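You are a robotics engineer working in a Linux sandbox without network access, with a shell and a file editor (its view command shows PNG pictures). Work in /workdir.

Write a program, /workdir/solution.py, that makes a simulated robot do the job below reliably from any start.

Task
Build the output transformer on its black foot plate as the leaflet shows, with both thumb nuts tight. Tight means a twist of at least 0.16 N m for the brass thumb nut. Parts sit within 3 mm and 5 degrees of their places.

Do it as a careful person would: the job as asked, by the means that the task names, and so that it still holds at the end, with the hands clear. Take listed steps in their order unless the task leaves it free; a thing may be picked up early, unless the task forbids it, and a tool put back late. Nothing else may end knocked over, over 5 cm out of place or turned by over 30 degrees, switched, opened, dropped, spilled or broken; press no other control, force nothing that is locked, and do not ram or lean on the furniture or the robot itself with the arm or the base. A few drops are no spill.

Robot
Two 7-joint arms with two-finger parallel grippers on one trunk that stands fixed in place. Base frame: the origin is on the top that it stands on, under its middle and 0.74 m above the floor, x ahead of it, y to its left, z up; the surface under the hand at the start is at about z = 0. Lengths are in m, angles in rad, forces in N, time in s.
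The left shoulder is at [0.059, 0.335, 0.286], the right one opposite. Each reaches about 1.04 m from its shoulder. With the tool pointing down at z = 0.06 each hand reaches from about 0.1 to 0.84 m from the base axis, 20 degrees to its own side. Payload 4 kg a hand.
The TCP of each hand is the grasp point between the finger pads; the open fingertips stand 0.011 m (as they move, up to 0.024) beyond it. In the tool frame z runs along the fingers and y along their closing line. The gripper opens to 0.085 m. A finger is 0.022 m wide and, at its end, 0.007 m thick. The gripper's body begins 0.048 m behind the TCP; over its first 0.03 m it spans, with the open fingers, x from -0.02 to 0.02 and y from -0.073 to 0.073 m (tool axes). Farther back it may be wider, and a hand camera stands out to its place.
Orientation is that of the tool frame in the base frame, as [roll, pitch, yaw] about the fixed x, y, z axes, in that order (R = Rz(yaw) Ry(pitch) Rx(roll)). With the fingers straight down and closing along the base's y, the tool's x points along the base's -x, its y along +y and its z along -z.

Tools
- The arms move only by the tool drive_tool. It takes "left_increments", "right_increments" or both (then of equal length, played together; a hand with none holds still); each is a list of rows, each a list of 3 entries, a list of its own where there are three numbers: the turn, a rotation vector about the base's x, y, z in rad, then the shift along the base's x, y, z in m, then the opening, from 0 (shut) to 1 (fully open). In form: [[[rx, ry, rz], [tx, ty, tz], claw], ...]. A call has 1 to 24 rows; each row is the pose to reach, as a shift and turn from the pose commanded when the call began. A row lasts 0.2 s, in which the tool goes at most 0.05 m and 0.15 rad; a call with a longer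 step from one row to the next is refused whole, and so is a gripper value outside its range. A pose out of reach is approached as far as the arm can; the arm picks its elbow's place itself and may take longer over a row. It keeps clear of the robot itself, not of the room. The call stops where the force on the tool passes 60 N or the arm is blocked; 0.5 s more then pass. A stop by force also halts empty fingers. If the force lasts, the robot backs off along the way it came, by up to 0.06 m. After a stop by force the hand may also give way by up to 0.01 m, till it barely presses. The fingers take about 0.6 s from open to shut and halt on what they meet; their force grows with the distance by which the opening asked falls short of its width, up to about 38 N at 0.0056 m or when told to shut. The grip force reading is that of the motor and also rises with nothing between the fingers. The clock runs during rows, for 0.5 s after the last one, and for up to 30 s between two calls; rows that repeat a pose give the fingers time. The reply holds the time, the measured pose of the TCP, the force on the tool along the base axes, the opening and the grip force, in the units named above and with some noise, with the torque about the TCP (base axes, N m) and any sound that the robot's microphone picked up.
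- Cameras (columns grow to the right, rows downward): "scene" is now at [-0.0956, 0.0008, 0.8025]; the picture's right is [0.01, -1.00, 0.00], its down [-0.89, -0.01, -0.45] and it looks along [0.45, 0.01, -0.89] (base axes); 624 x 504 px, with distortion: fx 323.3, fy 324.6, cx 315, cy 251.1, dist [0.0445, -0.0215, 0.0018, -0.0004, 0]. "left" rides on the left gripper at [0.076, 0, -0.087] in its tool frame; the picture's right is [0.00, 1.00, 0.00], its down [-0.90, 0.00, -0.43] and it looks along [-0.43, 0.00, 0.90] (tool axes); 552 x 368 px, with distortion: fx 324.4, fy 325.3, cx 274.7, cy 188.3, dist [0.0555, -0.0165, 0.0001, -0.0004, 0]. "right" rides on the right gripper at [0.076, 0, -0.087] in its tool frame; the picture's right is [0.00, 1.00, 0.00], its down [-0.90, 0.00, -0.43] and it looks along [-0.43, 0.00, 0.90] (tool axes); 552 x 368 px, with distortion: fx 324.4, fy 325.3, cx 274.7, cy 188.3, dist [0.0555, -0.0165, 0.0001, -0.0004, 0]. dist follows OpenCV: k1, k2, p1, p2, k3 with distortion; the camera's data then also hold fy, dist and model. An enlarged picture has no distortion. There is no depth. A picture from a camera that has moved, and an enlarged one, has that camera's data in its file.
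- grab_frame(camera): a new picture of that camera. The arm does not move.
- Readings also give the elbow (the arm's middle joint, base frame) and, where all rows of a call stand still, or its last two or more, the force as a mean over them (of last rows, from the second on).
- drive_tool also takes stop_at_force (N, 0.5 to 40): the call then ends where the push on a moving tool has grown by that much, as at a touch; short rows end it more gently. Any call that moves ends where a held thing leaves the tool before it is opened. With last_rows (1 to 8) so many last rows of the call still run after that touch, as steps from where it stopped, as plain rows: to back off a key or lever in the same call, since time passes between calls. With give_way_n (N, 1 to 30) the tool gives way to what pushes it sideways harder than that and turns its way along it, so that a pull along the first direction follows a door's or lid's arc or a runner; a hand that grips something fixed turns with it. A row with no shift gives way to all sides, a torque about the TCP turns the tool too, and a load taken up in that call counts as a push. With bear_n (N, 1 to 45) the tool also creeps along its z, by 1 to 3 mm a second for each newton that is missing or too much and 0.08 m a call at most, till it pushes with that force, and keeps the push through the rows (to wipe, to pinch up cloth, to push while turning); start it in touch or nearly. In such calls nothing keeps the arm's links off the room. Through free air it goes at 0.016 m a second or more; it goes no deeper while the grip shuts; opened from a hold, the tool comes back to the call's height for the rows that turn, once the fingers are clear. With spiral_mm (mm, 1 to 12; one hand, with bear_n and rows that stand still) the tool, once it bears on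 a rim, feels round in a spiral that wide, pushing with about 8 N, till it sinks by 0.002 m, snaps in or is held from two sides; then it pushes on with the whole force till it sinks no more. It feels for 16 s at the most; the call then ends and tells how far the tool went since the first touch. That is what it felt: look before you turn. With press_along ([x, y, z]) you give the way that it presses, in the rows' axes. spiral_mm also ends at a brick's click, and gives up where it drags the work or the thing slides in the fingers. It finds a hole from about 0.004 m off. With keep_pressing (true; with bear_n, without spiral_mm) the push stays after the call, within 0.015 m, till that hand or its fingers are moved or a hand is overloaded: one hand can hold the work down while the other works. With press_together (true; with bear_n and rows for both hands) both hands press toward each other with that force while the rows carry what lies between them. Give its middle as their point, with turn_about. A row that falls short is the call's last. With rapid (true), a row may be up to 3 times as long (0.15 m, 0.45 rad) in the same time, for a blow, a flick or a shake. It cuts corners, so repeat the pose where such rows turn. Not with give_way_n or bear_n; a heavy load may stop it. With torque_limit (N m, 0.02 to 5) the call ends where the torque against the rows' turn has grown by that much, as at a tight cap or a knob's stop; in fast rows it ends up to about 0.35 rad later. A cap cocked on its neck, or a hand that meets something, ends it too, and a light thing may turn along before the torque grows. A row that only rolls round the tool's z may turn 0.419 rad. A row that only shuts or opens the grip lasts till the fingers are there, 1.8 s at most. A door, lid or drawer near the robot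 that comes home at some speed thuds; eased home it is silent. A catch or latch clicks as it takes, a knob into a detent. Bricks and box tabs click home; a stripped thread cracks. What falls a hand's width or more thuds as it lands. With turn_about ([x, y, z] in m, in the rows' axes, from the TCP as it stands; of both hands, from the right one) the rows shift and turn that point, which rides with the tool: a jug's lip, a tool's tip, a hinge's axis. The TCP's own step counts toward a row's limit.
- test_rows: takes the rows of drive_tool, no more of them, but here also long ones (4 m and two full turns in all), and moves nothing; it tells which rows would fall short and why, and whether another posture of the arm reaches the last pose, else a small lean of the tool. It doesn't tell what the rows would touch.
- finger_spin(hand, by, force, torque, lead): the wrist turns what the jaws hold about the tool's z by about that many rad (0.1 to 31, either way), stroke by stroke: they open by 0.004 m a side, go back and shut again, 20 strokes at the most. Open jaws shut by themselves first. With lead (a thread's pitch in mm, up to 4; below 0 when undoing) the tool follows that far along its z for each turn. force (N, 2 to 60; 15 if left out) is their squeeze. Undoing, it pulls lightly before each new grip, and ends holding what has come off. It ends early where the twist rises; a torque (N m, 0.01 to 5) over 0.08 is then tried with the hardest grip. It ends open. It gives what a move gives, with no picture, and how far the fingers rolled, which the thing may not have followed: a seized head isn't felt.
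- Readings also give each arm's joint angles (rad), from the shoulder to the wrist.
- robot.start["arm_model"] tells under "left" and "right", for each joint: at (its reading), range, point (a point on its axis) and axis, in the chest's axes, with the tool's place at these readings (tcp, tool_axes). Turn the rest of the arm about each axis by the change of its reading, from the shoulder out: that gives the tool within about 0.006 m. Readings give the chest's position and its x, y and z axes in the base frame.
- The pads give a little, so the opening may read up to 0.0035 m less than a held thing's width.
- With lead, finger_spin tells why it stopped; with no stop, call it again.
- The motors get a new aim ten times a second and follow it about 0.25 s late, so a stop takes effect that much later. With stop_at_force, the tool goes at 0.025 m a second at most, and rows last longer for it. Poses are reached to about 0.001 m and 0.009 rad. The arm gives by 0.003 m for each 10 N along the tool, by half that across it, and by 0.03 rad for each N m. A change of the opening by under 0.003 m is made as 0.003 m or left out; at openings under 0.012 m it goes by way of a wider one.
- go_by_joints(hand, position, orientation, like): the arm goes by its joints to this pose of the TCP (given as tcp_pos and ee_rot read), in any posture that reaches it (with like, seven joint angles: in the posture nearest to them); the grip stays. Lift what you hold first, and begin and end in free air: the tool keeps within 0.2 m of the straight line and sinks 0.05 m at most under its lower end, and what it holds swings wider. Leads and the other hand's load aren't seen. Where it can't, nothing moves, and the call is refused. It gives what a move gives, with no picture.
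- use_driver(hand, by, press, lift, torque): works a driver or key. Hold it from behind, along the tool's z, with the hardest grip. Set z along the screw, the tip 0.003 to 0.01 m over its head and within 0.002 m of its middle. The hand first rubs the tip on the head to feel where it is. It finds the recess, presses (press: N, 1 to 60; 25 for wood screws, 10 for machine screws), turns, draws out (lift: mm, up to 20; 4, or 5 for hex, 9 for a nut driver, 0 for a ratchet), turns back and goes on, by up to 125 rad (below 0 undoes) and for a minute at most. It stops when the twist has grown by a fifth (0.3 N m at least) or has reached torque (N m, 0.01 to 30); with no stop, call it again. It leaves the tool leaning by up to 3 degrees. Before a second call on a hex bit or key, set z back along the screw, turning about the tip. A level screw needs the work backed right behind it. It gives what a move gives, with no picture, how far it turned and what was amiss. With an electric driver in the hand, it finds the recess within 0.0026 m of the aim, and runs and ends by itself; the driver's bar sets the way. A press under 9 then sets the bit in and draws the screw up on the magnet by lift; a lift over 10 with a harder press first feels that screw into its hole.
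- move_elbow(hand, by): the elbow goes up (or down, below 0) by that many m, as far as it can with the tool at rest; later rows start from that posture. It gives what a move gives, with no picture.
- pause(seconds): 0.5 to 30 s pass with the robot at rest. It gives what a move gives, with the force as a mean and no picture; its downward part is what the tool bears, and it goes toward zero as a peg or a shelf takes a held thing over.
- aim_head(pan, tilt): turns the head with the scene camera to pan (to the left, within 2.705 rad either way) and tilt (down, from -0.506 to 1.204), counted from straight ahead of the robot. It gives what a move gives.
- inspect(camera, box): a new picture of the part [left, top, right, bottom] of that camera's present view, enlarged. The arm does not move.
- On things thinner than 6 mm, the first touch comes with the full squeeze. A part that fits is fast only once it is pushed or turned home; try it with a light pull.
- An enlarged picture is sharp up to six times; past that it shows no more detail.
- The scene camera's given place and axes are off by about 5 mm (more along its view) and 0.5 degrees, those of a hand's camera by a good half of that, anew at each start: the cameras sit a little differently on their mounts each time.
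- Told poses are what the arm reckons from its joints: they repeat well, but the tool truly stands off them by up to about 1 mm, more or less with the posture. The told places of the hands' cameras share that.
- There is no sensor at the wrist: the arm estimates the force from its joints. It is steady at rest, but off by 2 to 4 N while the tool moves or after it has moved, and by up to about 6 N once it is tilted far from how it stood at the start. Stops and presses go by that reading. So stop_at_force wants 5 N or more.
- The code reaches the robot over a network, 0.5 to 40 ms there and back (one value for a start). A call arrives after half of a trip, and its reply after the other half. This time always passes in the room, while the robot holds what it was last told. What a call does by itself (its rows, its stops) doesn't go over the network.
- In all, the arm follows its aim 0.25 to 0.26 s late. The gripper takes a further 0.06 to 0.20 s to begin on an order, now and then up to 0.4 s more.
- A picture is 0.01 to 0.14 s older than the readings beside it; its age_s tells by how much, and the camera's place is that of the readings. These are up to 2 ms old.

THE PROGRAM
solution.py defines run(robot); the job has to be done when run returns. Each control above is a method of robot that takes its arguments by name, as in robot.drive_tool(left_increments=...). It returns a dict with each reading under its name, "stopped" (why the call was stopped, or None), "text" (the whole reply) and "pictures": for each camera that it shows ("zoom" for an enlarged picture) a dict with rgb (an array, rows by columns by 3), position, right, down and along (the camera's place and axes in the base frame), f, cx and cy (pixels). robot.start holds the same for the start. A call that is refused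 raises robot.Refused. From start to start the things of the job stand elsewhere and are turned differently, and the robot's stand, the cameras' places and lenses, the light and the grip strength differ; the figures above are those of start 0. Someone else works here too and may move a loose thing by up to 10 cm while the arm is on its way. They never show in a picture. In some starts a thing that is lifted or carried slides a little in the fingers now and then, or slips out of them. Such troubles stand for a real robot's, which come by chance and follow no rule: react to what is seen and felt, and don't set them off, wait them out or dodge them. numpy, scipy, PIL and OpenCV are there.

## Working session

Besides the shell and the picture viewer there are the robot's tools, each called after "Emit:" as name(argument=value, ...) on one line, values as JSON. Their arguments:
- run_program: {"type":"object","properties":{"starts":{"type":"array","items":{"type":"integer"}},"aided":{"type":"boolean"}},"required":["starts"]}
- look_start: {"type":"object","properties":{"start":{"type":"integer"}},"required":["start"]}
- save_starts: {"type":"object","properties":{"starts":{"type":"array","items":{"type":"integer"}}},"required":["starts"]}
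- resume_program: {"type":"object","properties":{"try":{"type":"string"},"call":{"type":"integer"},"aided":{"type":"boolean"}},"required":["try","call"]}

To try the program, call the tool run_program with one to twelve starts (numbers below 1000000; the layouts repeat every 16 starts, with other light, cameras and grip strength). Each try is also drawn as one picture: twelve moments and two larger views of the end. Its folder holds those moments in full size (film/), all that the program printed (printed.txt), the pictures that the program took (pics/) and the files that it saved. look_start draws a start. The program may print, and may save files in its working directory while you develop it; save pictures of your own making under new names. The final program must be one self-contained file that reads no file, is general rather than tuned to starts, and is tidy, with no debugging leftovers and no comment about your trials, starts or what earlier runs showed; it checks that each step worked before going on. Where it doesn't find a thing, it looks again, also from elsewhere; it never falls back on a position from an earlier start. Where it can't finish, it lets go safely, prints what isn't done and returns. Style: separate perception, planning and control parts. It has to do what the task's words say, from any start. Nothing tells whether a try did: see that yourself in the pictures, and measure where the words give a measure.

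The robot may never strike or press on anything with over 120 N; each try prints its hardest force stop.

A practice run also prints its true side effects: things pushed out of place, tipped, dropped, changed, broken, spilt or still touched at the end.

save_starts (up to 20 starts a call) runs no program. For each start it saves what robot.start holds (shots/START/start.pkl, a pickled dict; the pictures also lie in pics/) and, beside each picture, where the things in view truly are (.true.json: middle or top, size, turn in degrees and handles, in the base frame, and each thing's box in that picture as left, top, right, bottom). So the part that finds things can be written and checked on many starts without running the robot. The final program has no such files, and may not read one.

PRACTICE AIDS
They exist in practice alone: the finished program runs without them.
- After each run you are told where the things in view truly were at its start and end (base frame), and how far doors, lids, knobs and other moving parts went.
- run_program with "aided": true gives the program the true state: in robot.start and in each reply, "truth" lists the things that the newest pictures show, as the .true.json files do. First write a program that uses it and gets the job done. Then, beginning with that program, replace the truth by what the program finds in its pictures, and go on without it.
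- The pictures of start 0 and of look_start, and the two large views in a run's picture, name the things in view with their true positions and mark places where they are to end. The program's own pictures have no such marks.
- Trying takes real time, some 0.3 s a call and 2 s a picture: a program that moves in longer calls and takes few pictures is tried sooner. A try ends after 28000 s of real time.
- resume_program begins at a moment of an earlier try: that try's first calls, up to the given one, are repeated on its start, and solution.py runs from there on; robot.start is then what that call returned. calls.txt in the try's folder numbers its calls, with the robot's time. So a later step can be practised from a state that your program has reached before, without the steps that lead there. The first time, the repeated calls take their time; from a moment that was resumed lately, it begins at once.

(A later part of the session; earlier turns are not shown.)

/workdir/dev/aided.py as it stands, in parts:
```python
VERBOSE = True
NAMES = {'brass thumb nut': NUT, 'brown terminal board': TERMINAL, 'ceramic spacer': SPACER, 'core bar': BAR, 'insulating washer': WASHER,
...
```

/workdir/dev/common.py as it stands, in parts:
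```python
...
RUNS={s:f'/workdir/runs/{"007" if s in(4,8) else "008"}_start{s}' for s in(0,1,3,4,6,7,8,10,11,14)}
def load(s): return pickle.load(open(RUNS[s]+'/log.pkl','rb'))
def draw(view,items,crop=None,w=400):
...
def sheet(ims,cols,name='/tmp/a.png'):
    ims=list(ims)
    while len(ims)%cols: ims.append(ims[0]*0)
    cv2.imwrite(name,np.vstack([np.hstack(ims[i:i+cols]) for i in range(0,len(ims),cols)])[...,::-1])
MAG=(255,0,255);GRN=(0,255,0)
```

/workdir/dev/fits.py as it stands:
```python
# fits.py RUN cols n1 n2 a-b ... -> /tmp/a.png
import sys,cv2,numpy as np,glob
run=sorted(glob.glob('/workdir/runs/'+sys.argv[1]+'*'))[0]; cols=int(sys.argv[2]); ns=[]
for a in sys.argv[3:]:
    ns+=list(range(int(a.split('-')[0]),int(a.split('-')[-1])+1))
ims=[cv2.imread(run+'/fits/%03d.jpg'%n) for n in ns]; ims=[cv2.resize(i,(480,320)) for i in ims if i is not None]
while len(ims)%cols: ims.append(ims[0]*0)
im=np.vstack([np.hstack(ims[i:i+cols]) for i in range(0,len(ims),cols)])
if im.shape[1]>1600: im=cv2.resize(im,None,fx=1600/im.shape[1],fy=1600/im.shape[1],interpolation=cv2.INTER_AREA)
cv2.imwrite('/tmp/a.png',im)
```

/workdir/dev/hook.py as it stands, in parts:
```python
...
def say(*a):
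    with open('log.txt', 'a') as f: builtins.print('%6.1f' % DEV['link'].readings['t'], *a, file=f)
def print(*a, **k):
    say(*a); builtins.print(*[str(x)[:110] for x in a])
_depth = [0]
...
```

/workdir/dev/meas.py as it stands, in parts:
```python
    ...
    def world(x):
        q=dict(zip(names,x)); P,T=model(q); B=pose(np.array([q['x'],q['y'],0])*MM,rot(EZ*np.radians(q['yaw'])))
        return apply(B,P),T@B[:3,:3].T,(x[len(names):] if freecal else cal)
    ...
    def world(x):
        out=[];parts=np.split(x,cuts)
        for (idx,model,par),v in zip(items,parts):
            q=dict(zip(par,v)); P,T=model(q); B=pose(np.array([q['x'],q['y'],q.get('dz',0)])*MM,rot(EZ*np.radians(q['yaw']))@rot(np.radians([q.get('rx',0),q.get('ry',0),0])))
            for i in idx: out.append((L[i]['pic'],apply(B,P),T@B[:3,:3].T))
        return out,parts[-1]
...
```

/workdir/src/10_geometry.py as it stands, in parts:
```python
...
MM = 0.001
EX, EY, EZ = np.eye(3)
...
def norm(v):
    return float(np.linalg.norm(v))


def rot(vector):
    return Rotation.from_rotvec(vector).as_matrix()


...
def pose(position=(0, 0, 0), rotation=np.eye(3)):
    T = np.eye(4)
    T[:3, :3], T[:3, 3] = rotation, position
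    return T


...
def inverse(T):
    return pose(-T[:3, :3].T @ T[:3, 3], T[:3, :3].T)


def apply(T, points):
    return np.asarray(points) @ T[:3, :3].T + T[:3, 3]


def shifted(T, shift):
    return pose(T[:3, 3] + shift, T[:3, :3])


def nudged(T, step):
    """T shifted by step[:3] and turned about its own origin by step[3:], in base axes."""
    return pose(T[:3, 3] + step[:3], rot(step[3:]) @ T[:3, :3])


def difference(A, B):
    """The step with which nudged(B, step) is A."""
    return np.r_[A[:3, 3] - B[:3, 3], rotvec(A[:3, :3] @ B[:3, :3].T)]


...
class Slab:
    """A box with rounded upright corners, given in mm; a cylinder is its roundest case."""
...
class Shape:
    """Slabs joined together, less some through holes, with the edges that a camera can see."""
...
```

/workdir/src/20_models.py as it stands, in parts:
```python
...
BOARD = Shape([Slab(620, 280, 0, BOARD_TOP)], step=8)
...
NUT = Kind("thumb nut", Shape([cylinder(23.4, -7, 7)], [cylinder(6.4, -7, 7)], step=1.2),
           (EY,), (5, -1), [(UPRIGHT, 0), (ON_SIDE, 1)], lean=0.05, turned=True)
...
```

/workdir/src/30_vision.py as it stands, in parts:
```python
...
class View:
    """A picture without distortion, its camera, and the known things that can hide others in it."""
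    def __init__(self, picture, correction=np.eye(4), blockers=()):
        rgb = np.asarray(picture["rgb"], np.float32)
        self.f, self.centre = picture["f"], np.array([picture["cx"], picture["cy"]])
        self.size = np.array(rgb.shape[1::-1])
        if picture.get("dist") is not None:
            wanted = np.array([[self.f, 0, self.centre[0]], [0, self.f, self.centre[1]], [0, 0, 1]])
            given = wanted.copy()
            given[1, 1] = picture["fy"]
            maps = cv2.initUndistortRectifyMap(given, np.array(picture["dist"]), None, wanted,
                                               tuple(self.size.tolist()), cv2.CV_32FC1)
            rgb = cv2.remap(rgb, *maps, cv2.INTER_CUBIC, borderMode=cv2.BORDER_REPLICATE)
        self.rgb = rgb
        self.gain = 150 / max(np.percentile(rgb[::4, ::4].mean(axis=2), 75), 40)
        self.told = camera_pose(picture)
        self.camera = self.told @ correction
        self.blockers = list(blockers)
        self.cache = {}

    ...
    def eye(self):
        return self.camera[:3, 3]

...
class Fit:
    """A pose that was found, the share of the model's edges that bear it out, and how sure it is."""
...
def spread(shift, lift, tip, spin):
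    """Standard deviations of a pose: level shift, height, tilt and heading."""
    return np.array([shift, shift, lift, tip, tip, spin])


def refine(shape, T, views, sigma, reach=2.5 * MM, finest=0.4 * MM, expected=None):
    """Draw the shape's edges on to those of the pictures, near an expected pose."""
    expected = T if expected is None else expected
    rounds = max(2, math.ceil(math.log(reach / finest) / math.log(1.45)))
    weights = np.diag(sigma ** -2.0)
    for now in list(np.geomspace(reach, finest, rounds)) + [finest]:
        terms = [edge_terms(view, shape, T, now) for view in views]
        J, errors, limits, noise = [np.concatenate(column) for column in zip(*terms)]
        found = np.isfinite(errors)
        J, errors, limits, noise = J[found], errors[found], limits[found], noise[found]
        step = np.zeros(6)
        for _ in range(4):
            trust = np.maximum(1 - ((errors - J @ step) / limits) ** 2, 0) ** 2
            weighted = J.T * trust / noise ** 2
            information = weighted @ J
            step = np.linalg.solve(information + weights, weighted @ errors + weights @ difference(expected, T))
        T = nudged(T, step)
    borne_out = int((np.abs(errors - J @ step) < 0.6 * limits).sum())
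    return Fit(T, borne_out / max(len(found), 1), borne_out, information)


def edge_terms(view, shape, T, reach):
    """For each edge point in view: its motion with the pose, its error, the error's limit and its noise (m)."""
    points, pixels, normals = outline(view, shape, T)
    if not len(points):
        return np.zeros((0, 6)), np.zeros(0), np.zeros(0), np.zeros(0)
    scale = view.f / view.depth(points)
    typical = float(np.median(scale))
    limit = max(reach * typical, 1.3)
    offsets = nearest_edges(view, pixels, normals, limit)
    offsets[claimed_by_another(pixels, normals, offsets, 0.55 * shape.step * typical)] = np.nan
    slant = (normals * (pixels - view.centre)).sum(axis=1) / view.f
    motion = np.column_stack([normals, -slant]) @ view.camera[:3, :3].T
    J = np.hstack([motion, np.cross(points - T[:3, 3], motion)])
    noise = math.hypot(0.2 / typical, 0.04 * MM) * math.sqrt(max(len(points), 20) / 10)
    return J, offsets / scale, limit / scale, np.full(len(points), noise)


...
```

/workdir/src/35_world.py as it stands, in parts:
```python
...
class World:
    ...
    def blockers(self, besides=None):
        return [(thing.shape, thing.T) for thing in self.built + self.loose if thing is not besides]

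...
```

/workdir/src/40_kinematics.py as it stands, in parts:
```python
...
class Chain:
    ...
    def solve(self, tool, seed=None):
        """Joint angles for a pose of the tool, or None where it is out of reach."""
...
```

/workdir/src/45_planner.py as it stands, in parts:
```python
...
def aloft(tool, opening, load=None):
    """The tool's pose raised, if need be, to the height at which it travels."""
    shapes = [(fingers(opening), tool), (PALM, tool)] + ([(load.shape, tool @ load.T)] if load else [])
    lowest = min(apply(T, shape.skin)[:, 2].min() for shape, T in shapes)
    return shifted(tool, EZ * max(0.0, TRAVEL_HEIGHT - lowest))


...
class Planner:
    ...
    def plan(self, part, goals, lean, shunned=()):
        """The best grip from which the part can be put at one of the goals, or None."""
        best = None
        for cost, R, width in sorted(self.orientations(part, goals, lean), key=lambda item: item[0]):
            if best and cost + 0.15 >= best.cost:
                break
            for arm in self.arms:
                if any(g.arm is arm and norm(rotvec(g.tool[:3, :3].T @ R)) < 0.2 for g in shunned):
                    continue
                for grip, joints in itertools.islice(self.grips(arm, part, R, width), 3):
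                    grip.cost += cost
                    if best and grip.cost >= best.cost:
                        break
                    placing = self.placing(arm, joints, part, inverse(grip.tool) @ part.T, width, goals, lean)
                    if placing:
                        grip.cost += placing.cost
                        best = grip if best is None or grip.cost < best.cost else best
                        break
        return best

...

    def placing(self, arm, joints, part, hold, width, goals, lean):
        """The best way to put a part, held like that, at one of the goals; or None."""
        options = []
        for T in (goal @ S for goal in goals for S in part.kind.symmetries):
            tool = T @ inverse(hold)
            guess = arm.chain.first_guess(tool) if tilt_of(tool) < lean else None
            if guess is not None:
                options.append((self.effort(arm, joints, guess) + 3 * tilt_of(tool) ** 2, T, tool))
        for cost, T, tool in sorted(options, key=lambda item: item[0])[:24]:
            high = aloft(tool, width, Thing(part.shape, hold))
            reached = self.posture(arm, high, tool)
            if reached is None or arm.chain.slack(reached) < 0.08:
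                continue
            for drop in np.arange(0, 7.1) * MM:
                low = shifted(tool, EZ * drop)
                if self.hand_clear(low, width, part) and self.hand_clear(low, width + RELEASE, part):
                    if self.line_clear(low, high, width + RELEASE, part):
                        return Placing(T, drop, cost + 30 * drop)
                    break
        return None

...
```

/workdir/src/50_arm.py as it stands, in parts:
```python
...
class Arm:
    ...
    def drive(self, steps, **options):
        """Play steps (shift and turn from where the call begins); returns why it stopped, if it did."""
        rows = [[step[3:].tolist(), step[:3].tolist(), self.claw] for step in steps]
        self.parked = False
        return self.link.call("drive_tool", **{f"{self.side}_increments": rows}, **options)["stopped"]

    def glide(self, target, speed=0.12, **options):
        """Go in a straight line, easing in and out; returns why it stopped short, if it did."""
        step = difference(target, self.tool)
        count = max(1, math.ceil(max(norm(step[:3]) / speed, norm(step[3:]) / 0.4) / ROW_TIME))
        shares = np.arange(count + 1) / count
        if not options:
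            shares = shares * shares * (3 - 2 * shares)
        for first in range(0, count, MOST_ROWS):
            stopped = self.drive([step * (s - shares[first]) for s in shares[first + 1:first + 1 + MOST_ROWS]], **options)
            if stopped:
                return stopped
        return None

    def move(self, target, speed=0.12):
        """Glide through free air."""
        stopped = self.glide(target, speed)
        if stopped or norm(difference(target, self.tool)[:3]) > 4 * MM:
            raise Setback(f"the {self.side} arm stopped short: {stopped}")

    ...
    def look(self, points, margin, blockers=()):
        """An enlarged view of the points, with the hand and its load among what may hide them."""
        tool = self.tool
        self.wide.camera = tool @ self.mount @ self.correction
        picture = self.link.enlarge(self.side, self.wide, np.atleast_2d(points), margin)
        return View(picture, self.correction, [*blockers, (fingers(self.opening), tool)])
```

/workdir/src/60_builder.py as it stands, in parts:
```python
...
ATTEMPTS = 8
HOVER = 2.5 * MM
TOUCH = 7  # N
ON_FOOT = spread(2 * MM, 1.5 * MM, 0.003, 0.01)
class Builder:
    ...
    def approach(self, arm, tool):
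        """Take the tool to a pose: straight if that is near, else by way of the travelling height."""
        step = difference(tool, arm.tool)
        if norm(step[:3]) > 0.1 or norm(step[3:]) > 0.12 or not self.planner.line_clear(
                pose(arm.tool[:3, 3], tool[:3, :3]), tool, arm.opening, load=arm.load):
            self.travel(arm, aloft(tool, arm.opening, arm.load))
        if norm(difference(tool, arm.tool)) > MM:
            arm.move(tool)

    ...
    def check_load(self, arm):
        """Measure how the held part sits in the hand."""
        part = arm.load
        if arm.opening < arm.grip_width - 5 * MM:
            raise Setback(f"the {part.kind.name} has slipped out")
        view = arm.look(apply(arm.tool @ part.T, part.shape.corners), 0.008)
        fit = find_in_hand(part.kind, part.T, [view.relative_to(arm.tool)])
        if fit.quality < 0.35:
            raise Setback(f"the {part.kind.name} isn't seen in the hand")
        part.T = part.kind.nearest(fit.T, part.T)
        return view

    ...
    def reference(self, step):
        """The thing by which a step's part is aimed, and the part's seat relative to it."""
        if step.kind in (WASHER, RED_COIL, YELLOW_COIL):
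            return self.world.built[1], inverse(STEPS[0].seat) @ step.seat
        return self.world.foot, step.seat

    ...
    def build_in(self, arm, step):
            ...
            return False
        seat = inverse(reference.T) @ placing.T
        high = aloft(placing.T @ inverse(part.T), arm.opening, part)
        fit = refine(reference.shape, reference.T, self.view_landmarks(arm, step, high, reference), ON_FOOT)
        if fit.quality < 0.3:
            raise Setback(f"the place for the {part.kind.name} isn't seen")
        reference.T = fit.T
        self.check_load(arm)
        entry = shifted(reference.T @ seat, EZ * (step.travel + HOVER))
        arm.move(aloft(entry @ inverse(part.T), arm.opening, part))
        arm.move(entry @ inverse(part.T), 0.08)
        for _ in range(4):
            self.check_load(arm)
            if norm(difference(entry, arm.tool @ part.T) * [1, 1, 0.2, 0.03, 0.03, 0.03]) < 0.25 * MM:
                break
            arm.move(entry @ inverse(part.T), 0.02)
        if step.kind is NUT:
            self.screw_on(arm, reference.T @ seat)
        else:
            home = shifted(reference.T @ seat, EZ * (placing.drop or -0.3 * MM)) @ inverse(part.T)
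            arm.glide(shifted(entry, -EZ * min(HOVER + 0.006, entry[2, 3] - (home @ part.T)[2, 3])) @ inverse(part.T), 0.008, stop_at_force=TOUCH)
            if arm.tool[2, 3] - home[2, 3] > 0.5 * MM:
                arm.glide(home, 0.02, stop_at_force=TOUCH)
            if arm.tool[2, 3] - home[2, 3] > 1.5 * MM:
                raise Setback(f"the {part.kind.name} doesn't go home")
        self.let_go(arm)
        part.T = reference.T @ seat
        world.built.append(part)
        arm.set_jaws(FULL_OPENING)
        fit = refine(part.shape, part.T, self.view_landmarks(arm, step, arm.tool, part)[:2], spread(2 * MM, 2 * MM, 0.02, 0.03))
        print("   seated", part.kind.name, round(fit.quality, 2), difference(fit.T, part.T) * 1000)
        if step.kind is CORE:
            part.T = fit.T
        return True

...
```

```bash
cd /workdir; cat runs/011_start0/log.txt | sed 's/  */ /g'
```

```text
go 65.1 [250. -54.7 119.8] [ 3.14 -0.005 -1.573] cam [ 250.1 -130.2 207.2] age 0.10 foot [0.077 1.206 1.192 2.85 ] q0.78
pause 66.2 [249.9 -54.8 119.9] [-3.141 -0.005 -1.573] cam [ 250. -130.3 207.3] age 0.08 foot [0.14 1.114 1.331 2.928] q0.79
pause 67.3 [249.9 -54.8 119.9] [-3.141 -0.005 -1.573] cam [ 250. -130.3 207.2] age 0.07 foot [0.158 1.137 1.287 3.07 ] q0.79
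pause 68.4 [249.9 -54.8 119.9] [-3.141 -0.005 -1.573] cam [ 250. -130.3 207.2] age 0.10 foot [0.152 1.126 1.288 2.983] q0.80
pause 69.5 [249.9 -54.8 119.9] [-3.141 -0.005 -1.573] cam [ 250. -130.3 207.2] age 0.10 foot [0.134 1.148 1.286 2.846] q0.80
zero 70.3 [249.9 -54.8 119.9] [-3.141 -0.005 -1.573] cam [ 250. -130.3 207.2] age 0.09 foot [0.141 1.15 1.307 2.767] q0.81
zero 71.1 [249.9 -54.8 119.9] [-3.141 -0.005 -1.573] cam [ 250. -130.3 207.2] age 0.09 foot [0.143 1.151 1.319 2.866] q0.81
zero 71.9 [249.9 -54.8 119.9] [-3.141 -0.005 -1.573] cam [ 250. -130.3 207.2] age 0.07 foot [0.133 1.143 1.271 2.801] q0.79
zero 72.7 [249.9 -54.8 119.9] [-3.141 -0.005 -1.573] cam [ 250. -130.3 207.2] age 0.09 foot [0.141 1.154 1.28 2.874] q0.80
+x.3 73.5 [249.9 -54.8 119.9] [-3.141 -0.005 -1.573] cam [ 250. -130.3 207.2] age 0.10 foot [0.146 1.163 1.286 2.867] q0.79
+x.3 74.2 [250.9 -54.8 119.9] [-3.141 -0.005 -1.573] cam [ 251. -130.5 207.2] age 0.08 foot [0.043 0.869 1.221 2.263] q0.78
+x.3 75.0 [250.8 -54.8 119.8] [-3.141 -0.005 -1.573] cam [ 250.9 -130.5 207.2] age 0.09 foot [0.034 0.868 1.222 2.487] q0.76
+x.3 75.8 [250.8 -54.8 119.9] [-3.141 -0.005 -1.573] cam [ 250.9 -130.5 207.2] age 0.08 foot [0.023 0.855 1.201 2.571] q0.77
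+x.3 76.6 [251.8 -54.8 119.8] [-3.141 -0.005 -1.573] cam [ 252.1 -130.3 207.3] age 0.07 foot [0.119 0.936 1.322 2.41 ] q0.81
+x.3 77.4 [251.7 -54.8 119.7] [-3.141 -0.005 -1.573] cam [ 252. -130.3 207.3] age 0.10 foot [0.12 0.958 1.336 3.245] q0.81
pause 78.5 [251.7 -54.8 119.7] [-3.141 -0.005 -1.573] cam [ 252. -130.3 207.3] age 0.08 foot [0.118 0.947 1.361 3.263] q0.79
pause 79.6 [251.7 -54.8 119.7] [-3.141 -0.005 -1.573] cam [ 252. -130.3 207.3] age 0.07 foot [0.114 0.941 1.371 3.251] q0.80
-x.3 80.3 [251.7 -54.8 119.7] [-3.141 -0.005 -1.573] cam [ 252. -130.3 207.3] age 0.10 foot [0.11 0.916 1.405 3.235] q0.80
-x.3 81.1 [251.7 -54.8 119.7] [-3.141 -0.005 -1.573] cam [ 252. -130.3 207.3] age 0.09 foot [0.104 0.959 1.348 3.341] q0.80
-x.3 81.9 [250.7 -54.7 119.4] [-3.141 -0.005 -1.573] cam [ 251. -130.3 207.1] age 0.08 foot [0.135 1.046 1.171 2.703] q0.76
-x.3 82.7 [250.7 -54.7 119.4] [-3.141 -0.005 -1.573] cam [ 251.1 -130.3 207.1] age 0.09 foot [0.176 1.028 1.121 2.806] q0.76
-x.3 83.5 [250.7 -54.7 119.4] [-3.141 -0.005 -1.573] cam [ 251.1 -130.3 207. ] age 0.08 foot [0.174 1.052 1.03 2.819] q0.77
-x.3 84.3 [249.6 -54.8 119.6] [-3.141 -0.005 -1.573] cam [ 249.9 -130.2 206.9] age 0.10 foot [0.094 1.266 1.224 2.426] q0.81
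+y.3 85.1 [249.8 -54.8 119.7] [-3.141 -0.005 -1.573] cam [ 250. -130.2 206.9] age 0.09 foot [0.081 1.279 1.114 2.41 ] q0.78
+y.3 85.9 [249.7 -54.8 119.7] [-3.141 -0.005 -1.573] cam [ 250. -130.2 206.9] age 0.08 foot [0.096 1.278 1.222 2.489] q0.80
+y.3 86.7 [249.9 -53.6 119.8] [-3.141 -0.005 -1.573] cam [ 250. -129.2 207.1] age 0.07 foot [0.187 1.184 1.264 2.866] q0.78
+y.3 87.4 [249.8 -53.7 119.8] [-3.141 -0.005 -1.573] cam [ 250. -129.3 207.1] age 0.08 foot [0.207 1.161 1.272 2.666] q0.80
+y.3 88.2 [249.8 -53.7 119.8] [-3.141 -0.005 -1.573] cam [ 250. -129.3 207.1] age 0.07 foot [0.193 1.172 1.253 2.835] q0.78
+y.3 89.0 [249.5 -52.9 119.5] [-3.141 -0.005 -1.573] cam [ 249.8 -128.5 206.9] age 0.10 foot [-0.002 0.97 0.948 2.622] q0.80
-y.3 89.8 [249.5 -52.9 119.5] [-3.141 -0.005 -1.573] cam [ 249.8 -128.5 206.8] age 0.09 foot [0.012 1.031 0.858 2.679] q0.81
-y.3 90.6 [249.8 -53.7 119.6] [-3.141 -0.005 -1.573] cam [ 249.8 -129.4 206.9] age 0.07 foot [-0.018 1.102 1.128 2.816] q0.78
-y.3 91.4 [249.9 -53.7 119.6] [-3.141 -0.005 -1.573] cam [ 249.8 -129.4 206.9] age 0.10 foot [-0.037 1.071 1.134 2.983] q0.78
-y.3 92.2 [249.9 -53.7 119.5] [-3.141 -0.005 -1.573] cam [ 249.8 -129.4 206.9] age 0.09 foot [-0.036 1.075 1.16 2.95 ] q0.78
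-y.3 93.0 [250. -54.8 119.5] [-3.141 -0.004 -1.573] cam [ 250.1 -130.4 207.1] age 0.08 foot [0.145 1.156 1.604 3.038] q0.82
-y.3 93.8 [250. -54.8 119.5] [-3.141 -0.005 -1.573] cam [ 250.1 -130.3 207.1] age 0.09 foot [0.13 1.177 1.595 2.96 ] q0.80
-z2 94.7 [250. -54.8 118. ] [-3.141 -0.005 -1.573] cam [ 250.3 -130.4 205.4] age 0.08 foot [0.193 0.901 1.035 2.338] q0.75
-z2 95.7 [249.9 -54.9 115.8] [ 3.14 -0.005 -1.573] cam [ 250.3 -130.2 203.4] age 0.07 foot [0.218 1.156 1.351 3.116] q0.75
-z2 96.7 [249.9 -54.8 113.7] [ 3.14 -0.005 -1.573] cam [ 250.2 -130.5 201. ] age 0.10 foot [0.045 0.802 1.071 3.066] q0.77
-z2 97.7 [250.3 -54.5 112.1] [-3.141 -0.005 -1.573] cam [ 250.4 -130.2 199.6] age 0.09 foot [0.223 0.936 1.119 2.152] q0.77
-z2 98.7 [250.1 -54.6 109.9] [-3.141 -0.005 -1.573] cam [ 250.3 -130.3 197.5] age 0.08 foot [0.022 0.791 1.471 2.542] q0.77
-z2 99.7 [250.2 -54.8 107.7] [ 3.14 -0.005 -1.573] cam [ 250.5 -130.2 195.2] age 0.07 foot [0.245 1.098 1.192 2.414] q0.76
pause 100.8 [250.2 -54.7 107.9] [-3.141 -0.005 -1.573] cam [ 250.5 -130.2 195.3] age 0.09 foot [0.233 1.01 1.207 2.375] q0.76
pause 101.9 [250.2 -54.7 107.9] [-3.141 -0.005 -1.573] cam [ 250.5 -130.2 195.3] age 0.07 foot [0.243 0.996 1.255 2.485] q0.75
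pause 103.0 [250.2 -54.7 107.9] [-3.141 -0.005 -1.573] cam [ 250.6 -130.2 195.3] age 0.10 foot [0.335 1.017 1.222 2.421] q0.75
+z40 104.2 [249.8 -54.8 148.5] [-3.142 0. -1.572] cam [ 250.2 -130.7 235.6] age 0.08 foot [0.428 1.145 0.692 3.45 ] q0.81
pause 105.2 [249.8 -55.1 148.1] [-3.142 -0.002 -1.572] cam [ 250.1 -130.8 235.3] age 0.08 foot [0.124 1.027 0.777 2.696] q0.80
-z40 106.4 [249.7 -55. 107.9] [-3.142 -0.002 -1.571] cam [ 249.9 -130.7 195.2] age 0.07 foot [0.067 1.123 1.346 2.617] q0.76
pause 107.5 [250. -55.2 108.3] [-3.142 -0.002 -1.572] cam [ 250. -130.8 195.5] age 0.10 foot [-0.032 1.153 1.084 2.688] q0.77
+z40 108.7 [250.2 -54.6 148.4] [-3.142 -0.002 -1.572] cam [ 250.3 -130.7 235.5] age 0.07 foot [0.107 0.909 0.935 2.105] q0.80
pause 109.8 [250. -54.8 148.2] [-3.142 -0.002 -1.572] cam [ 250.2 -130.7 235.2] age 0.07 foot [0.237 1.034 0.686 3.224] q0.80
-z40 111.0 [249.6 -55.2 107.5] [-3.142 -0.002 -1.571] cam [ 249.9 -130.9 194.7] age 0.10 foot [0.179 1.19 1.426 2.075] q0.77
pause 112.1 [249.9 -55.3 108. ] [-3.142 -0.002 -1.572] cam [ 250.1 -131.1 195.1] age 0.09 foot [0.173 1.067 0.966 2.432] q0.78
+z40h 113.9 [249.9 -54.8 148. ] [-3.142 -0.002 -1.572] cam [ 249.9 -130.7 234.9] age 0.07 foot [0.138 1.07 0.682 3.512] q0.82
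-z40h 115.7 [250. -54.9 108.4] [-3.142 -0.002 -1.572] cam [ 249.9 -130.5 195.8] age 0.10 foot [0.067 1.01 1.254 3.511] q0.78
+z40h 117.5 [250. -55.1 148. ] [-3.142 -0.002 -1.572] cam [ 249.9 -131. 235.1] age 0.09 foot [0.135 0.891 0.853 3.039] q0.82
-z40h 119.2 [249.8 -54.7 108. ] [-3.142 -0.002 -1.572] cam [ 250. -130.5 195.2] age 0.08 foot [0.133 0.977 1.173 3.279] q0.75
```

```bash
cd /workdir
python - <<'E'
p='src/30_vision.py'; s=open(p).read()
old=s[s.index('def refine('):s.index('def edge_terms(')]
new='''def refine(shape, T, views, sigma, reach=2.5 * MM, finest=0.4 * MM):
    """Draw the shape's edges on to those of the pictures, near the pose T. Each camera may be a little off."""
    expected, slips = T, np.zeros((len(views), 3))
    rounds = max(2, math.ceil(math.log(reach / finest) / math.log(1.45)))
    weights = np.diag(np.r_[sigma, np.repeat([view.slop for view in views], 3)] ** -2.0)
    for now in list(np.geomspace(reach, finest, rounds)) + [finest]:
        terms = [edge_terms(view, shape, shifted(T, slip), now) for view, slip in zip(views, slips)]
        J, errors, limits, noise = [np.concatenate(column) for column in zip(*terms)]
        owners = np.repeat(np.eye(len(views)), [len(term[0]) for term in terms], axis=0)
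        J = np.hstack([J, (owners[:, :, None] * J[:, None, :3]).reshape(len(J), slips.size)])
        found = np.isfinite(errors)
        J, errors, limits, noise = J[found], errors[found], limits[found], noise[found]
        pull, step = weights @ np.r_[difference(expected, T), -slips.ravel()], np.zeros(len(weights))
        for _ in range(4):
            trust = np.maximum(1 - ((errors - J @ step) / limits) ** 2, 0) ** 2
            weighted = J.T * trust / noise ** 2
            information = weighted @ J
            step = np.linalg.solve(information + weights, weighted @ errors + pull)
        T, slips = nudged(T, step[:6]), slips + step[6:].reshape(-1, 3)
    borne_out = int((np.abs(errors - J @ step) < 0.6 * limits).sum())
    return Fit(T, borne_out / max(len(found), 1), borne_out, information[:6, :6])


'''
s=s.replace(old,new)
s=s.replace('''        self.blockers = list(blockers)
''','''        self.blockers, self.slop = list(blockers), 0.2 * MM
''')
open(p,'w').write(s)

p='src/50_arm.py'; s=open(p).read()
s=s.replace('''        shares = np.arange(count + 1) / count
        if not options:
            shares = shares * shares * (3 - 2 * shares)
''','''        paces = np.ones(count) if options or count < 3 else np.r_[0.5, np.ones(count - 1), 0.5]
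        shares, count = np.r_[0, np.cumsum(paces)] / paces.sum(), len(paces)
''')
s=s.replace('''    def glide(self, target, speed=0.12, **options):''','''    def glide(self, target, speed=0.16, **options):''').replace("def move(self, target, speed=0.12)","def move(self, target, speed=0.16)")
open(p,'w').write(s)

p='src/45_planner.py'; s=open(p).read()
s=s.replace("placing = self.placing(arm, joints, part, inverse(grip.tool) @ part.T, width, goals, lean)","placing = self.placing(arm, joints, part, inverse(grip.tool) @ part.T, width, goals, lean, 6)")
s=s.replace("def placing(self, arm, joints, part, hold, width, goals, lean):","def placing(self, arm, joints, part, hold, width, goals, lean, most_drop=9):")
s=s.replace("for drop in np.arange(0, 7.1) * MM:","for drop in np.arange(most_drop + 1) * MM:")
open(p,'w').write(s)

p='src/60_builder.py'; s=open(p).read()
s=s.replace('''        if norm(difference(tool, arm.tool)) > MM:
            arm.move(tool)''','''        if norm(difference(tool, arm.tool)[:3]) > 2.5 * MM:
            arm.move(tool)''')
s=s.replace("if norm(step[:3]) > 0.1 or","if norm(step[:3]) > 0.16 or")
old=s[s.index("        entry = shifted(reference.T @ seat"):s.index("        if step.kind is NUT:\n            self.screw_on")]
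new='''        entry = shifted(reference.T @ seat, EZ * (step.travel + HOVER))
        arm.move(aloft(entry @ inverse(part.T), arm.opening, part))
        arm.move(shifted(entry, EZ * 3 * INCH) @ inverse(part.T))
        holds = []
        for k, gain in ((2, 1.0), (1, 0.8), (0, 0.6)):
            self.check_load(arm)
            holds = [T for T in holds if norm(difference(T, part.T)[:3]) < 0.7 * MM] + [part.T]
            part.T = nudged(part.T, np.mean([difference(T, part.T) for T in holds], axis=0))
            step_down = difference(shifted(entry, EZ * k * INCH) @ inverse(part.T), arm.tool)
            arm.drive([step_down * [gain, gain, 1, gain, gain, gain]])
            print("   aim error", difference(shifted(entry, EZ * k * INCH), arm.tool @ part.T) * 1000)
'''
s=s.replace(old,new)
s=s.replace("HOVER = 2.5 * MM","HOVER = 2.5 * MM\nINCH = 2.5 * MM")
s=s.replace("view = arm.look(apply(arm.tool @ part.T, part.shape.corners), 0.008)","view = arm.look(apply(arm.tool @ part.T, part.shape.corners), 0.008, self.world.blockers())")
s=s.replace('''        world.built.append(part)
''','''        part.margin = 0.0
        world.built.append(part)
''')
open(p,'w').write(s)
p='dev/hook.py'; s=open(p).read()
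s=s.replace("say(*a); builtins.print(*[str(x)[:110] for x in a])","say(*a)\n    if not str(a[0]).startswith(' '): builtins.print(*[str(x)[:110] for x in a])")
open(p,'w').write(s)
E
sed -i 's/^VERBOSE = True/VERBOSE = False/' dev/aided.py; ./build.sh dev/hook.py dev/aided.py
```

```text
1536 solution.py
```

Emit:
run_program(starts=[0], aided=true)

```text
start 0: the program ran to its end; ended at 272 s after 204 calls; force stops 0; side effects: none; picture: runs/012_start0/film.png
truly, at the start (base frame, m): three-legged core middle [0.301, 0.184, 0.037], turned 155.0 degrees; insulating washer middle [0.225, -0.317, 0.024], turned -90.0 degrees; red coil middle [0.531, 0.235, 0.006], turned -120.0 degrees; insulating washer middle [0.31, -0.317, 0.024], turned -90.0 degrees; yellow coil middle [0.054, 0.202, 0.006], turned 60.0 degrees; insulating washer middle [0.395, -0.317, 0.024], turned -90.0 degrees; red coil middle [0.317, 0.263, 0.013], turned 103.0 degrees; core bar middle [0.162, -0.055, 0.014], turned 52.0 degrees; steel clamp middle [0.385, 0.035, 0.022], turned -90.0 degrees; ceramic spacer middle [0.336, 0.036, 0.017], turned -176.0 degrees; ceramic spacer middle [0.263, 0.045, 0.017], turned 64.0 degrees; brown terminal board middle [0.385, -0.145, 0.028], turned -90.0 degrees; brass thumb nut middle [0.154, -0.154, 0.007], turned 141.0 degrees; brass thumb nut middle [0.337, -0.173, 0.016], turned -123.0 degrees; transformer leaflet middle [0.581, -0.075, 0.133], turned -92.0 degrees; bulged capacitor middle [0.2, 0.36, 0.035], turned -90.0 degrees
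truly, at the end (base frame, m): three-legged core middle [0.25, -0.055, 0.043], turned 90.0 degrees; red coil middle [0.531, 0.235, 0.006], turned -120.0 degrees; insulating washer middle [0.25, -0.056, 0.044], turned -90.0 degrees; yellow coil middle [0.21, 0.213, 0.015], turned 44.0 degrees; insulating washer middle [0.395, -0.317, 0.024], turned -90.0 degrees; red coil middle [0.25, -0.056, 0.037], turned 90.0 degrees; core bar middle [0.162, -0.055, 0.014], turned 52.0 degrees; steel clamp middle [0.385, 0.035, 0.022], turned -90.0 degrees; ceramic spacer middle [0.336, 0.036, 0.017], turned -176.0 degrees; ceramic spacer middle [0.263, 0.045, 0.017], turned 64.0 degrees; brown terminal board middle [0.385, -0.145, 0.028], turned -90.0 degrees; brass thumb nut middle [0.154, -0.154, 0.007], turned 141.0 degrees; brass thumb nut middle [0.337, -0.173, 0.016], turned -123.0 degrees; bulged capacitor middle [0.2, 0.36, 0.035], turned -90.0 degrees; black foot plate middle [0.25, -0.055, 0.063], turned -90.0 degrees; small plywood block middle [0.2, 0.36, 0.009], turned -90.0 degrees
<run_path>.Setback: the jaws didn't close on the yellow coil
```

```bash
cd /workdir; awk '/STEP core/{f=1} f' runs/012_start0/log.txt | grep -v "^ *File\|^    " | cut -c1-170 | sed 's/  */ /g' | grep -v find_in_hand | tail -60
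```

```text
 126.4 aim error [ 0.35 -0.35 0.7 1.97 2.5 0.91]
 127.1 aim error [-0.11 0.55 -1. 4.41 2.55 0.84]
 128.9 [90] drive_tool l {'stop_at_force': 7} [250.1 -56.9 81.4] F [-0.5, 0.1, 0.1] w 0.048 q3 -0.02 
 131.2 [91] drive_tool l {'stop_at_force': 7} [250. -56.5 46.3] F [-2.2, -1.3, 5.1] w 0.048 q3 -0.01 
 138.1 refine #42 q0.73 n180 at [250.37 -56.36 30.16] moved [-0.23 0.55 0.53 -2.91 -4.04 -0.76] 0.1s
 138.1 seated washer 0.73 [-0.23 0.55 0.53 -2.91 -4.04 -0.76]
 138.1 STEP red coil
 138.1 plan red coil 1 ('right', 'cost 0.40', 'tilt 0', 'yaw 103', 'open 60', array([ 0. , 0. , 18.8])) 0.4s
 146.7 follow #44 q0.88 n223 at [316.14 262.65 13.07] moved [ -0.86 -0.35 0.07 -248.65 37.83 -15.53] 0.1s
 146.7 plan red coil 1 ('left', 'cost 0.34', 'tilt 14', 'yaw -77', 'open 60', array([-0. , 0. , 17.3])) 0.1s
 155.6 follow #45 q0.82 n270 at [316.99 262.03 12.23] moved [ 0.85 -0.62 -0.84 7.88 -41.56 10.1 ] 0.1s
 155.6 plan red coil 1 ('left', 'cost 0.54', 'tilt 14', 'yaw -77', 'open 60', array([-0. , 0. , 18.8])) 0.3s
 157.3 follow #46 q0.77 n218 at [317.13 261.98 12.43] moved [ 0.14 -0.05 0.2 -1.62 1.06 0.12] 0.1s
 157.3 follow #47 q0.79 n485 at [317.05 262. 12.37] moved [-0.07 0.02 -0.06 0.6 -0.33 -0.13] 0.1s
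 160.4 [111] drive_tool l {'stop_at_force': 9} [317.3 266.6 30.5] F [-2.8, 1.0, 3.6] w 0.0605 q3 -0.28 
 171.2 refine #49 q0.86 n453 at [250.42 -57.01 42.76] moved [-0.18 -0.13 0.13 0.4 -0.16 0.48] 0.1s
 174.0 aim error [-0.02 -0.27 0.55 -3.06 3.91 -3.92]
 174.8 aim error [ 0.25 0.38 -0.58 4.04 1.24 5.35]
 175.6 aim error [-0.45 0.14 -0.06 3.94 1.11 5.08]
 177.3 [130] drive_tool l {'stop_at_force': 7} [250.7 -56.7 88.3] F [-3.0, -1.2, 0.1] w 0.048 q3 -0.03 
 179.6 [131] drive_tool l {'stop_at_force': 7} [250. -57.1 55.5] F [-1.8, -0.2, 0.5] w 0.048 q3 -0.03 
 186.6 refine #55 q0.77 n322 at [250.31 -57.19 36.79] moved [-0.11 -0.17 0.53 -5.15 4.25 4.77] 0.1s
 186.6 seated red coil 0.77 [-0.11 -0.17 0.53 -5.15 4.25 4.77]
 186.6 STEP washer
 186.6 plan washer 1 ('right', 'cost 0.48', 'tilt 0', 'yaw 90', 'open 60', array([ 0. , 0. , 16.3])) 0.6s
 194.7 follow #57 q0.97 n224 at [ 310.38 -316.59 24.88] moved [ 0.38 0.41 0.88 -0.97 0.26 3.05] 0.1s
 194.7 plan washer 1 ('right', 'cost 0.42', 'tilt 0', 'yaw 90', 'open 60', array([ 0. , 0. , 16.3])) 0.3s
 196.4 follow #58 q0.87 n194 at [ 310.18 -316.14 24.9 ] moved [-0.2 0.45 0.01 1.7 -0.16 -0.43] 0.1s
 196.4 follow #59 q0.91 n415 at [ 310.29 -316.36 24.95] moved [ 0.11 -0.22 0.05 -0.7 0.02 0.19] 0.1s
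 199.3 [147] drive_tool r {'stop_at_force': 9} [ 310.6 -316.4 41.6] F [0.9, 0.3, 0.4] w 0.0605 q3 0.00 
 208.1 refine #61 q0.87 n390 at [250.27 -54.96 43.65] moved [-0.15 2.06 0.89 0.59 2.09 0.72] 0.1s
 211.3 aim error [-0.2 -0.14 -0.26 -4.16 5.45 3.9 ]
 212.1 aim error [ 0.04 -0.19 -0.19 -1.76 -3.72 3.42]
 213.0 aim error [-0.15 0.45 0.03 3.08 -3.75 -3.82]
 214.7 [165] drive_tool r {'stop_at_force': 7} [250.3 -54.7 82.6] F [0.3, 0.6, 0.3] w 0.048 q3 -0.03 
 216.3 [166] drive_tool r {'stop_at_force': 7} [250.2 -56. 64.9] F [1.5, 0.8, -0.2] w 0.048 q3 -0.03 
 223.2 refine #67 q0.85 n275 at [249.95 -55.65 44.62] moved [-0.32 -0.69 0.97 10.73 -9.57 -0.08] 0.1s
 223.2 seated washer 0.85 [-0.32 -0.69 0.97 10.73 -9.57 -0.08]
 223.2 STEP yellow coil
 223.2 plan yellow coil 1 None 1.5s
 223.2 plan yellow coil 24 ('right', 'cost 2.84', 'tilt 23', 'yaw 150', 'open 66', array([ 4. , 0. , 22.16])) 2.2s
 232.4 follow #69 q0.73 n192 at [ 53.57 201.85 5.93] moved [-0.43 -0.15 -0.07 0.27 -0.2 0.39] 0.1s
 232.4 plan yellow coil 1 None 1.7s
 232.4 plan yellow coil 24 ('right', 'cost 2.76', 'tilt 22', 'yaw 150', 'open 66', array([ 4. , 0. , 22.16])) 2.5s
 238.8 follow #70 q0.94 n197 at [ 53.65 202.19 5.89] moved [ 0.09 0.33 -0.04 -0.67 0.2 -0.83] 0.1s
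 238.8 follow #71 q0.82 n389 at [ 53.61 202.02 5.92] moved [-0.04 -0.16 0.03 0.37 -0.24 0.31] 0.1s
 241.8 [181] drive_tool r {'stop_at_force': 9} [ 64.1 195.8 24.6] F [0.7, -1.9, -0.6] w 0.0663 q3 -0.13 
 252.8 [190] drive_tool r {'stop_at_force': 7} [279.1 151.2 33.8] F [1.2, -1.0, 0.6] w 0.0539 q3 -0.06 
 256.2 plan yellow coil 1 ('left', 'cost 0.24', 'tilt 0', 'yaw -135', 'open 60', array([ 0. , 0. , 17.3])) 0.4s
 264.2 follow #74 q0.79 n260 at [271.76 158.35 14.11] moved [ 1.76 -1.65 -0.39 -0.71 0.08 4.4 ] 0.1s
 264.2 plan yellow coil 1 ('left', 'cost 0.15', 'tilt 0', 'yaw -135', 'open 60', array([-0. , -0. , 17.3])) 0.2s
 266.0 follow #75 q0.76 n213 at [271.7 158.16 14.57] moved [-0.06 -0.18 0.46 0.53 0.38 -0.04] 0.1s
 266.0 follow #76 q0.78 n476 at [271.71 158.26 14.38] moved [ 0.01 0.1 -0.19 -0.24 -0.21 0.02] 0.1s
 268.9 [201] drive_tool l {'stop_at_force': 9} [272. 158.5 31.3] F [-0.5, -0.2, 1.1] w 0.0601 q3 -0.01 
 272.4 !! SETBACK the jaws didn't close on the yellow coil
 272.4 Traceback (most recent call last):
<run_path>.Setback: the jaws didn't close on the yellow coil

 272.4 <run_path>.Setback: the jaws didn't close on the yellow coil
 272.4 real 165 s
```

```bash
cd /workdir; cat > dev/room.py <<'E'
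exec(open('/workdir/dev/common.py').read())
ims=[]
for s in RUNS:
    d=load(s); L=d['log']; B=pose(d['B'],rot(EZ*-np.pi/2))
    v=View([l for l in L if l['tag']=='wide'][0]['pic'])
    t=[t for t in d['truth'] if t['name']=='transformer leaflet'][0]
    Rz=rot(EZ*math.radians(t['yaw'])); T=pose(np.array(t['centre'])*[1,1,0]-Rz[:,1]*0.0965,Rz@rot(EX*1.03))
    fb=refine(BOARD,B,[v],spread(.02,.02,.02,.02),0.015,0.003)
    v.camera=B@inverse(fb.T)@v.camera
    out=[]
    for ln in (280,290,300,310):
        sh=Shape([Slab(420,ln,-2,0,y=ln/2)],step=10)
        f=refine(sh,T,[v],np.array([.02,.02,.002,.01,.3,.05]),0.025,0.003); out.append((f.quality,ln,f))
    q,ln,f=max(out,key=lambda o:o[0])
    print(s,'board',fb.quality.__round__(2),difference(fb.T,B)*1e3,'leaf',ln,round(q,2),apply(inverse(B),f.T[:3,3])*1e3,'truth',apply(inverse(B),T[:3,3])*1e3,'lean',math.asin(f.T[2,1]).__round__(2),[ (np.round(apply(inverse(B),t['centre']),3),t['yaw'],t['size']) for t in d['truth'] if 'leaflet' in t['name'] and 'transformer' not in t['name']])
    W=Shape([Slab(1000,2,0,2,y=1)],step=20)
    if s in(0,1,3,4,7,14): ims.append(draw(v,[(BOARD,B,MAG),(Shape([Slab(420,ln,-2,0,y=ln/2)],step=10),f.T,MAG),(W,B@pose([.66,0,0],rot(EZ*-np.pi/2)),GRN),(W,B@pose([.385,0,0],rot(EZ*-np.pi/2)),GRN),(W,B@pose([-.385,0,0],rot(EZ*-np.pi/2)),GRN)],w=530))
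sheet(ims,3)
E
python dev/room.py
```

```text
0 board 0.77 [ 3.98  2.82  2.86  5.17 -8.24 -4.57] leaf 300 0.99 [ 15.83 172.88   7.63] truth [ 16.63 174.56   0.  ] lean 1.05 []
1 board 0.77 [-0.35  3.94 -1.34  1.85  4.82  2.94] leaf 290 0.92 [-34.77 162.55  13.26] truth [-35.  167.5   0. ] lean 1.01 []Traceback (most recent call last):
  File "/workdir/dev/room.py", line 6, in <module>
    t=[t for t in d['truth'] if t['name']=='transformer leaflet'][0]
      ~~~~~~~~~~~~~~~~~~~~~~~~~~~~~~~~~~~~~~~~~~~~~~~~~~~~~~~~~~~^^^
IndexError: list index out of range
```

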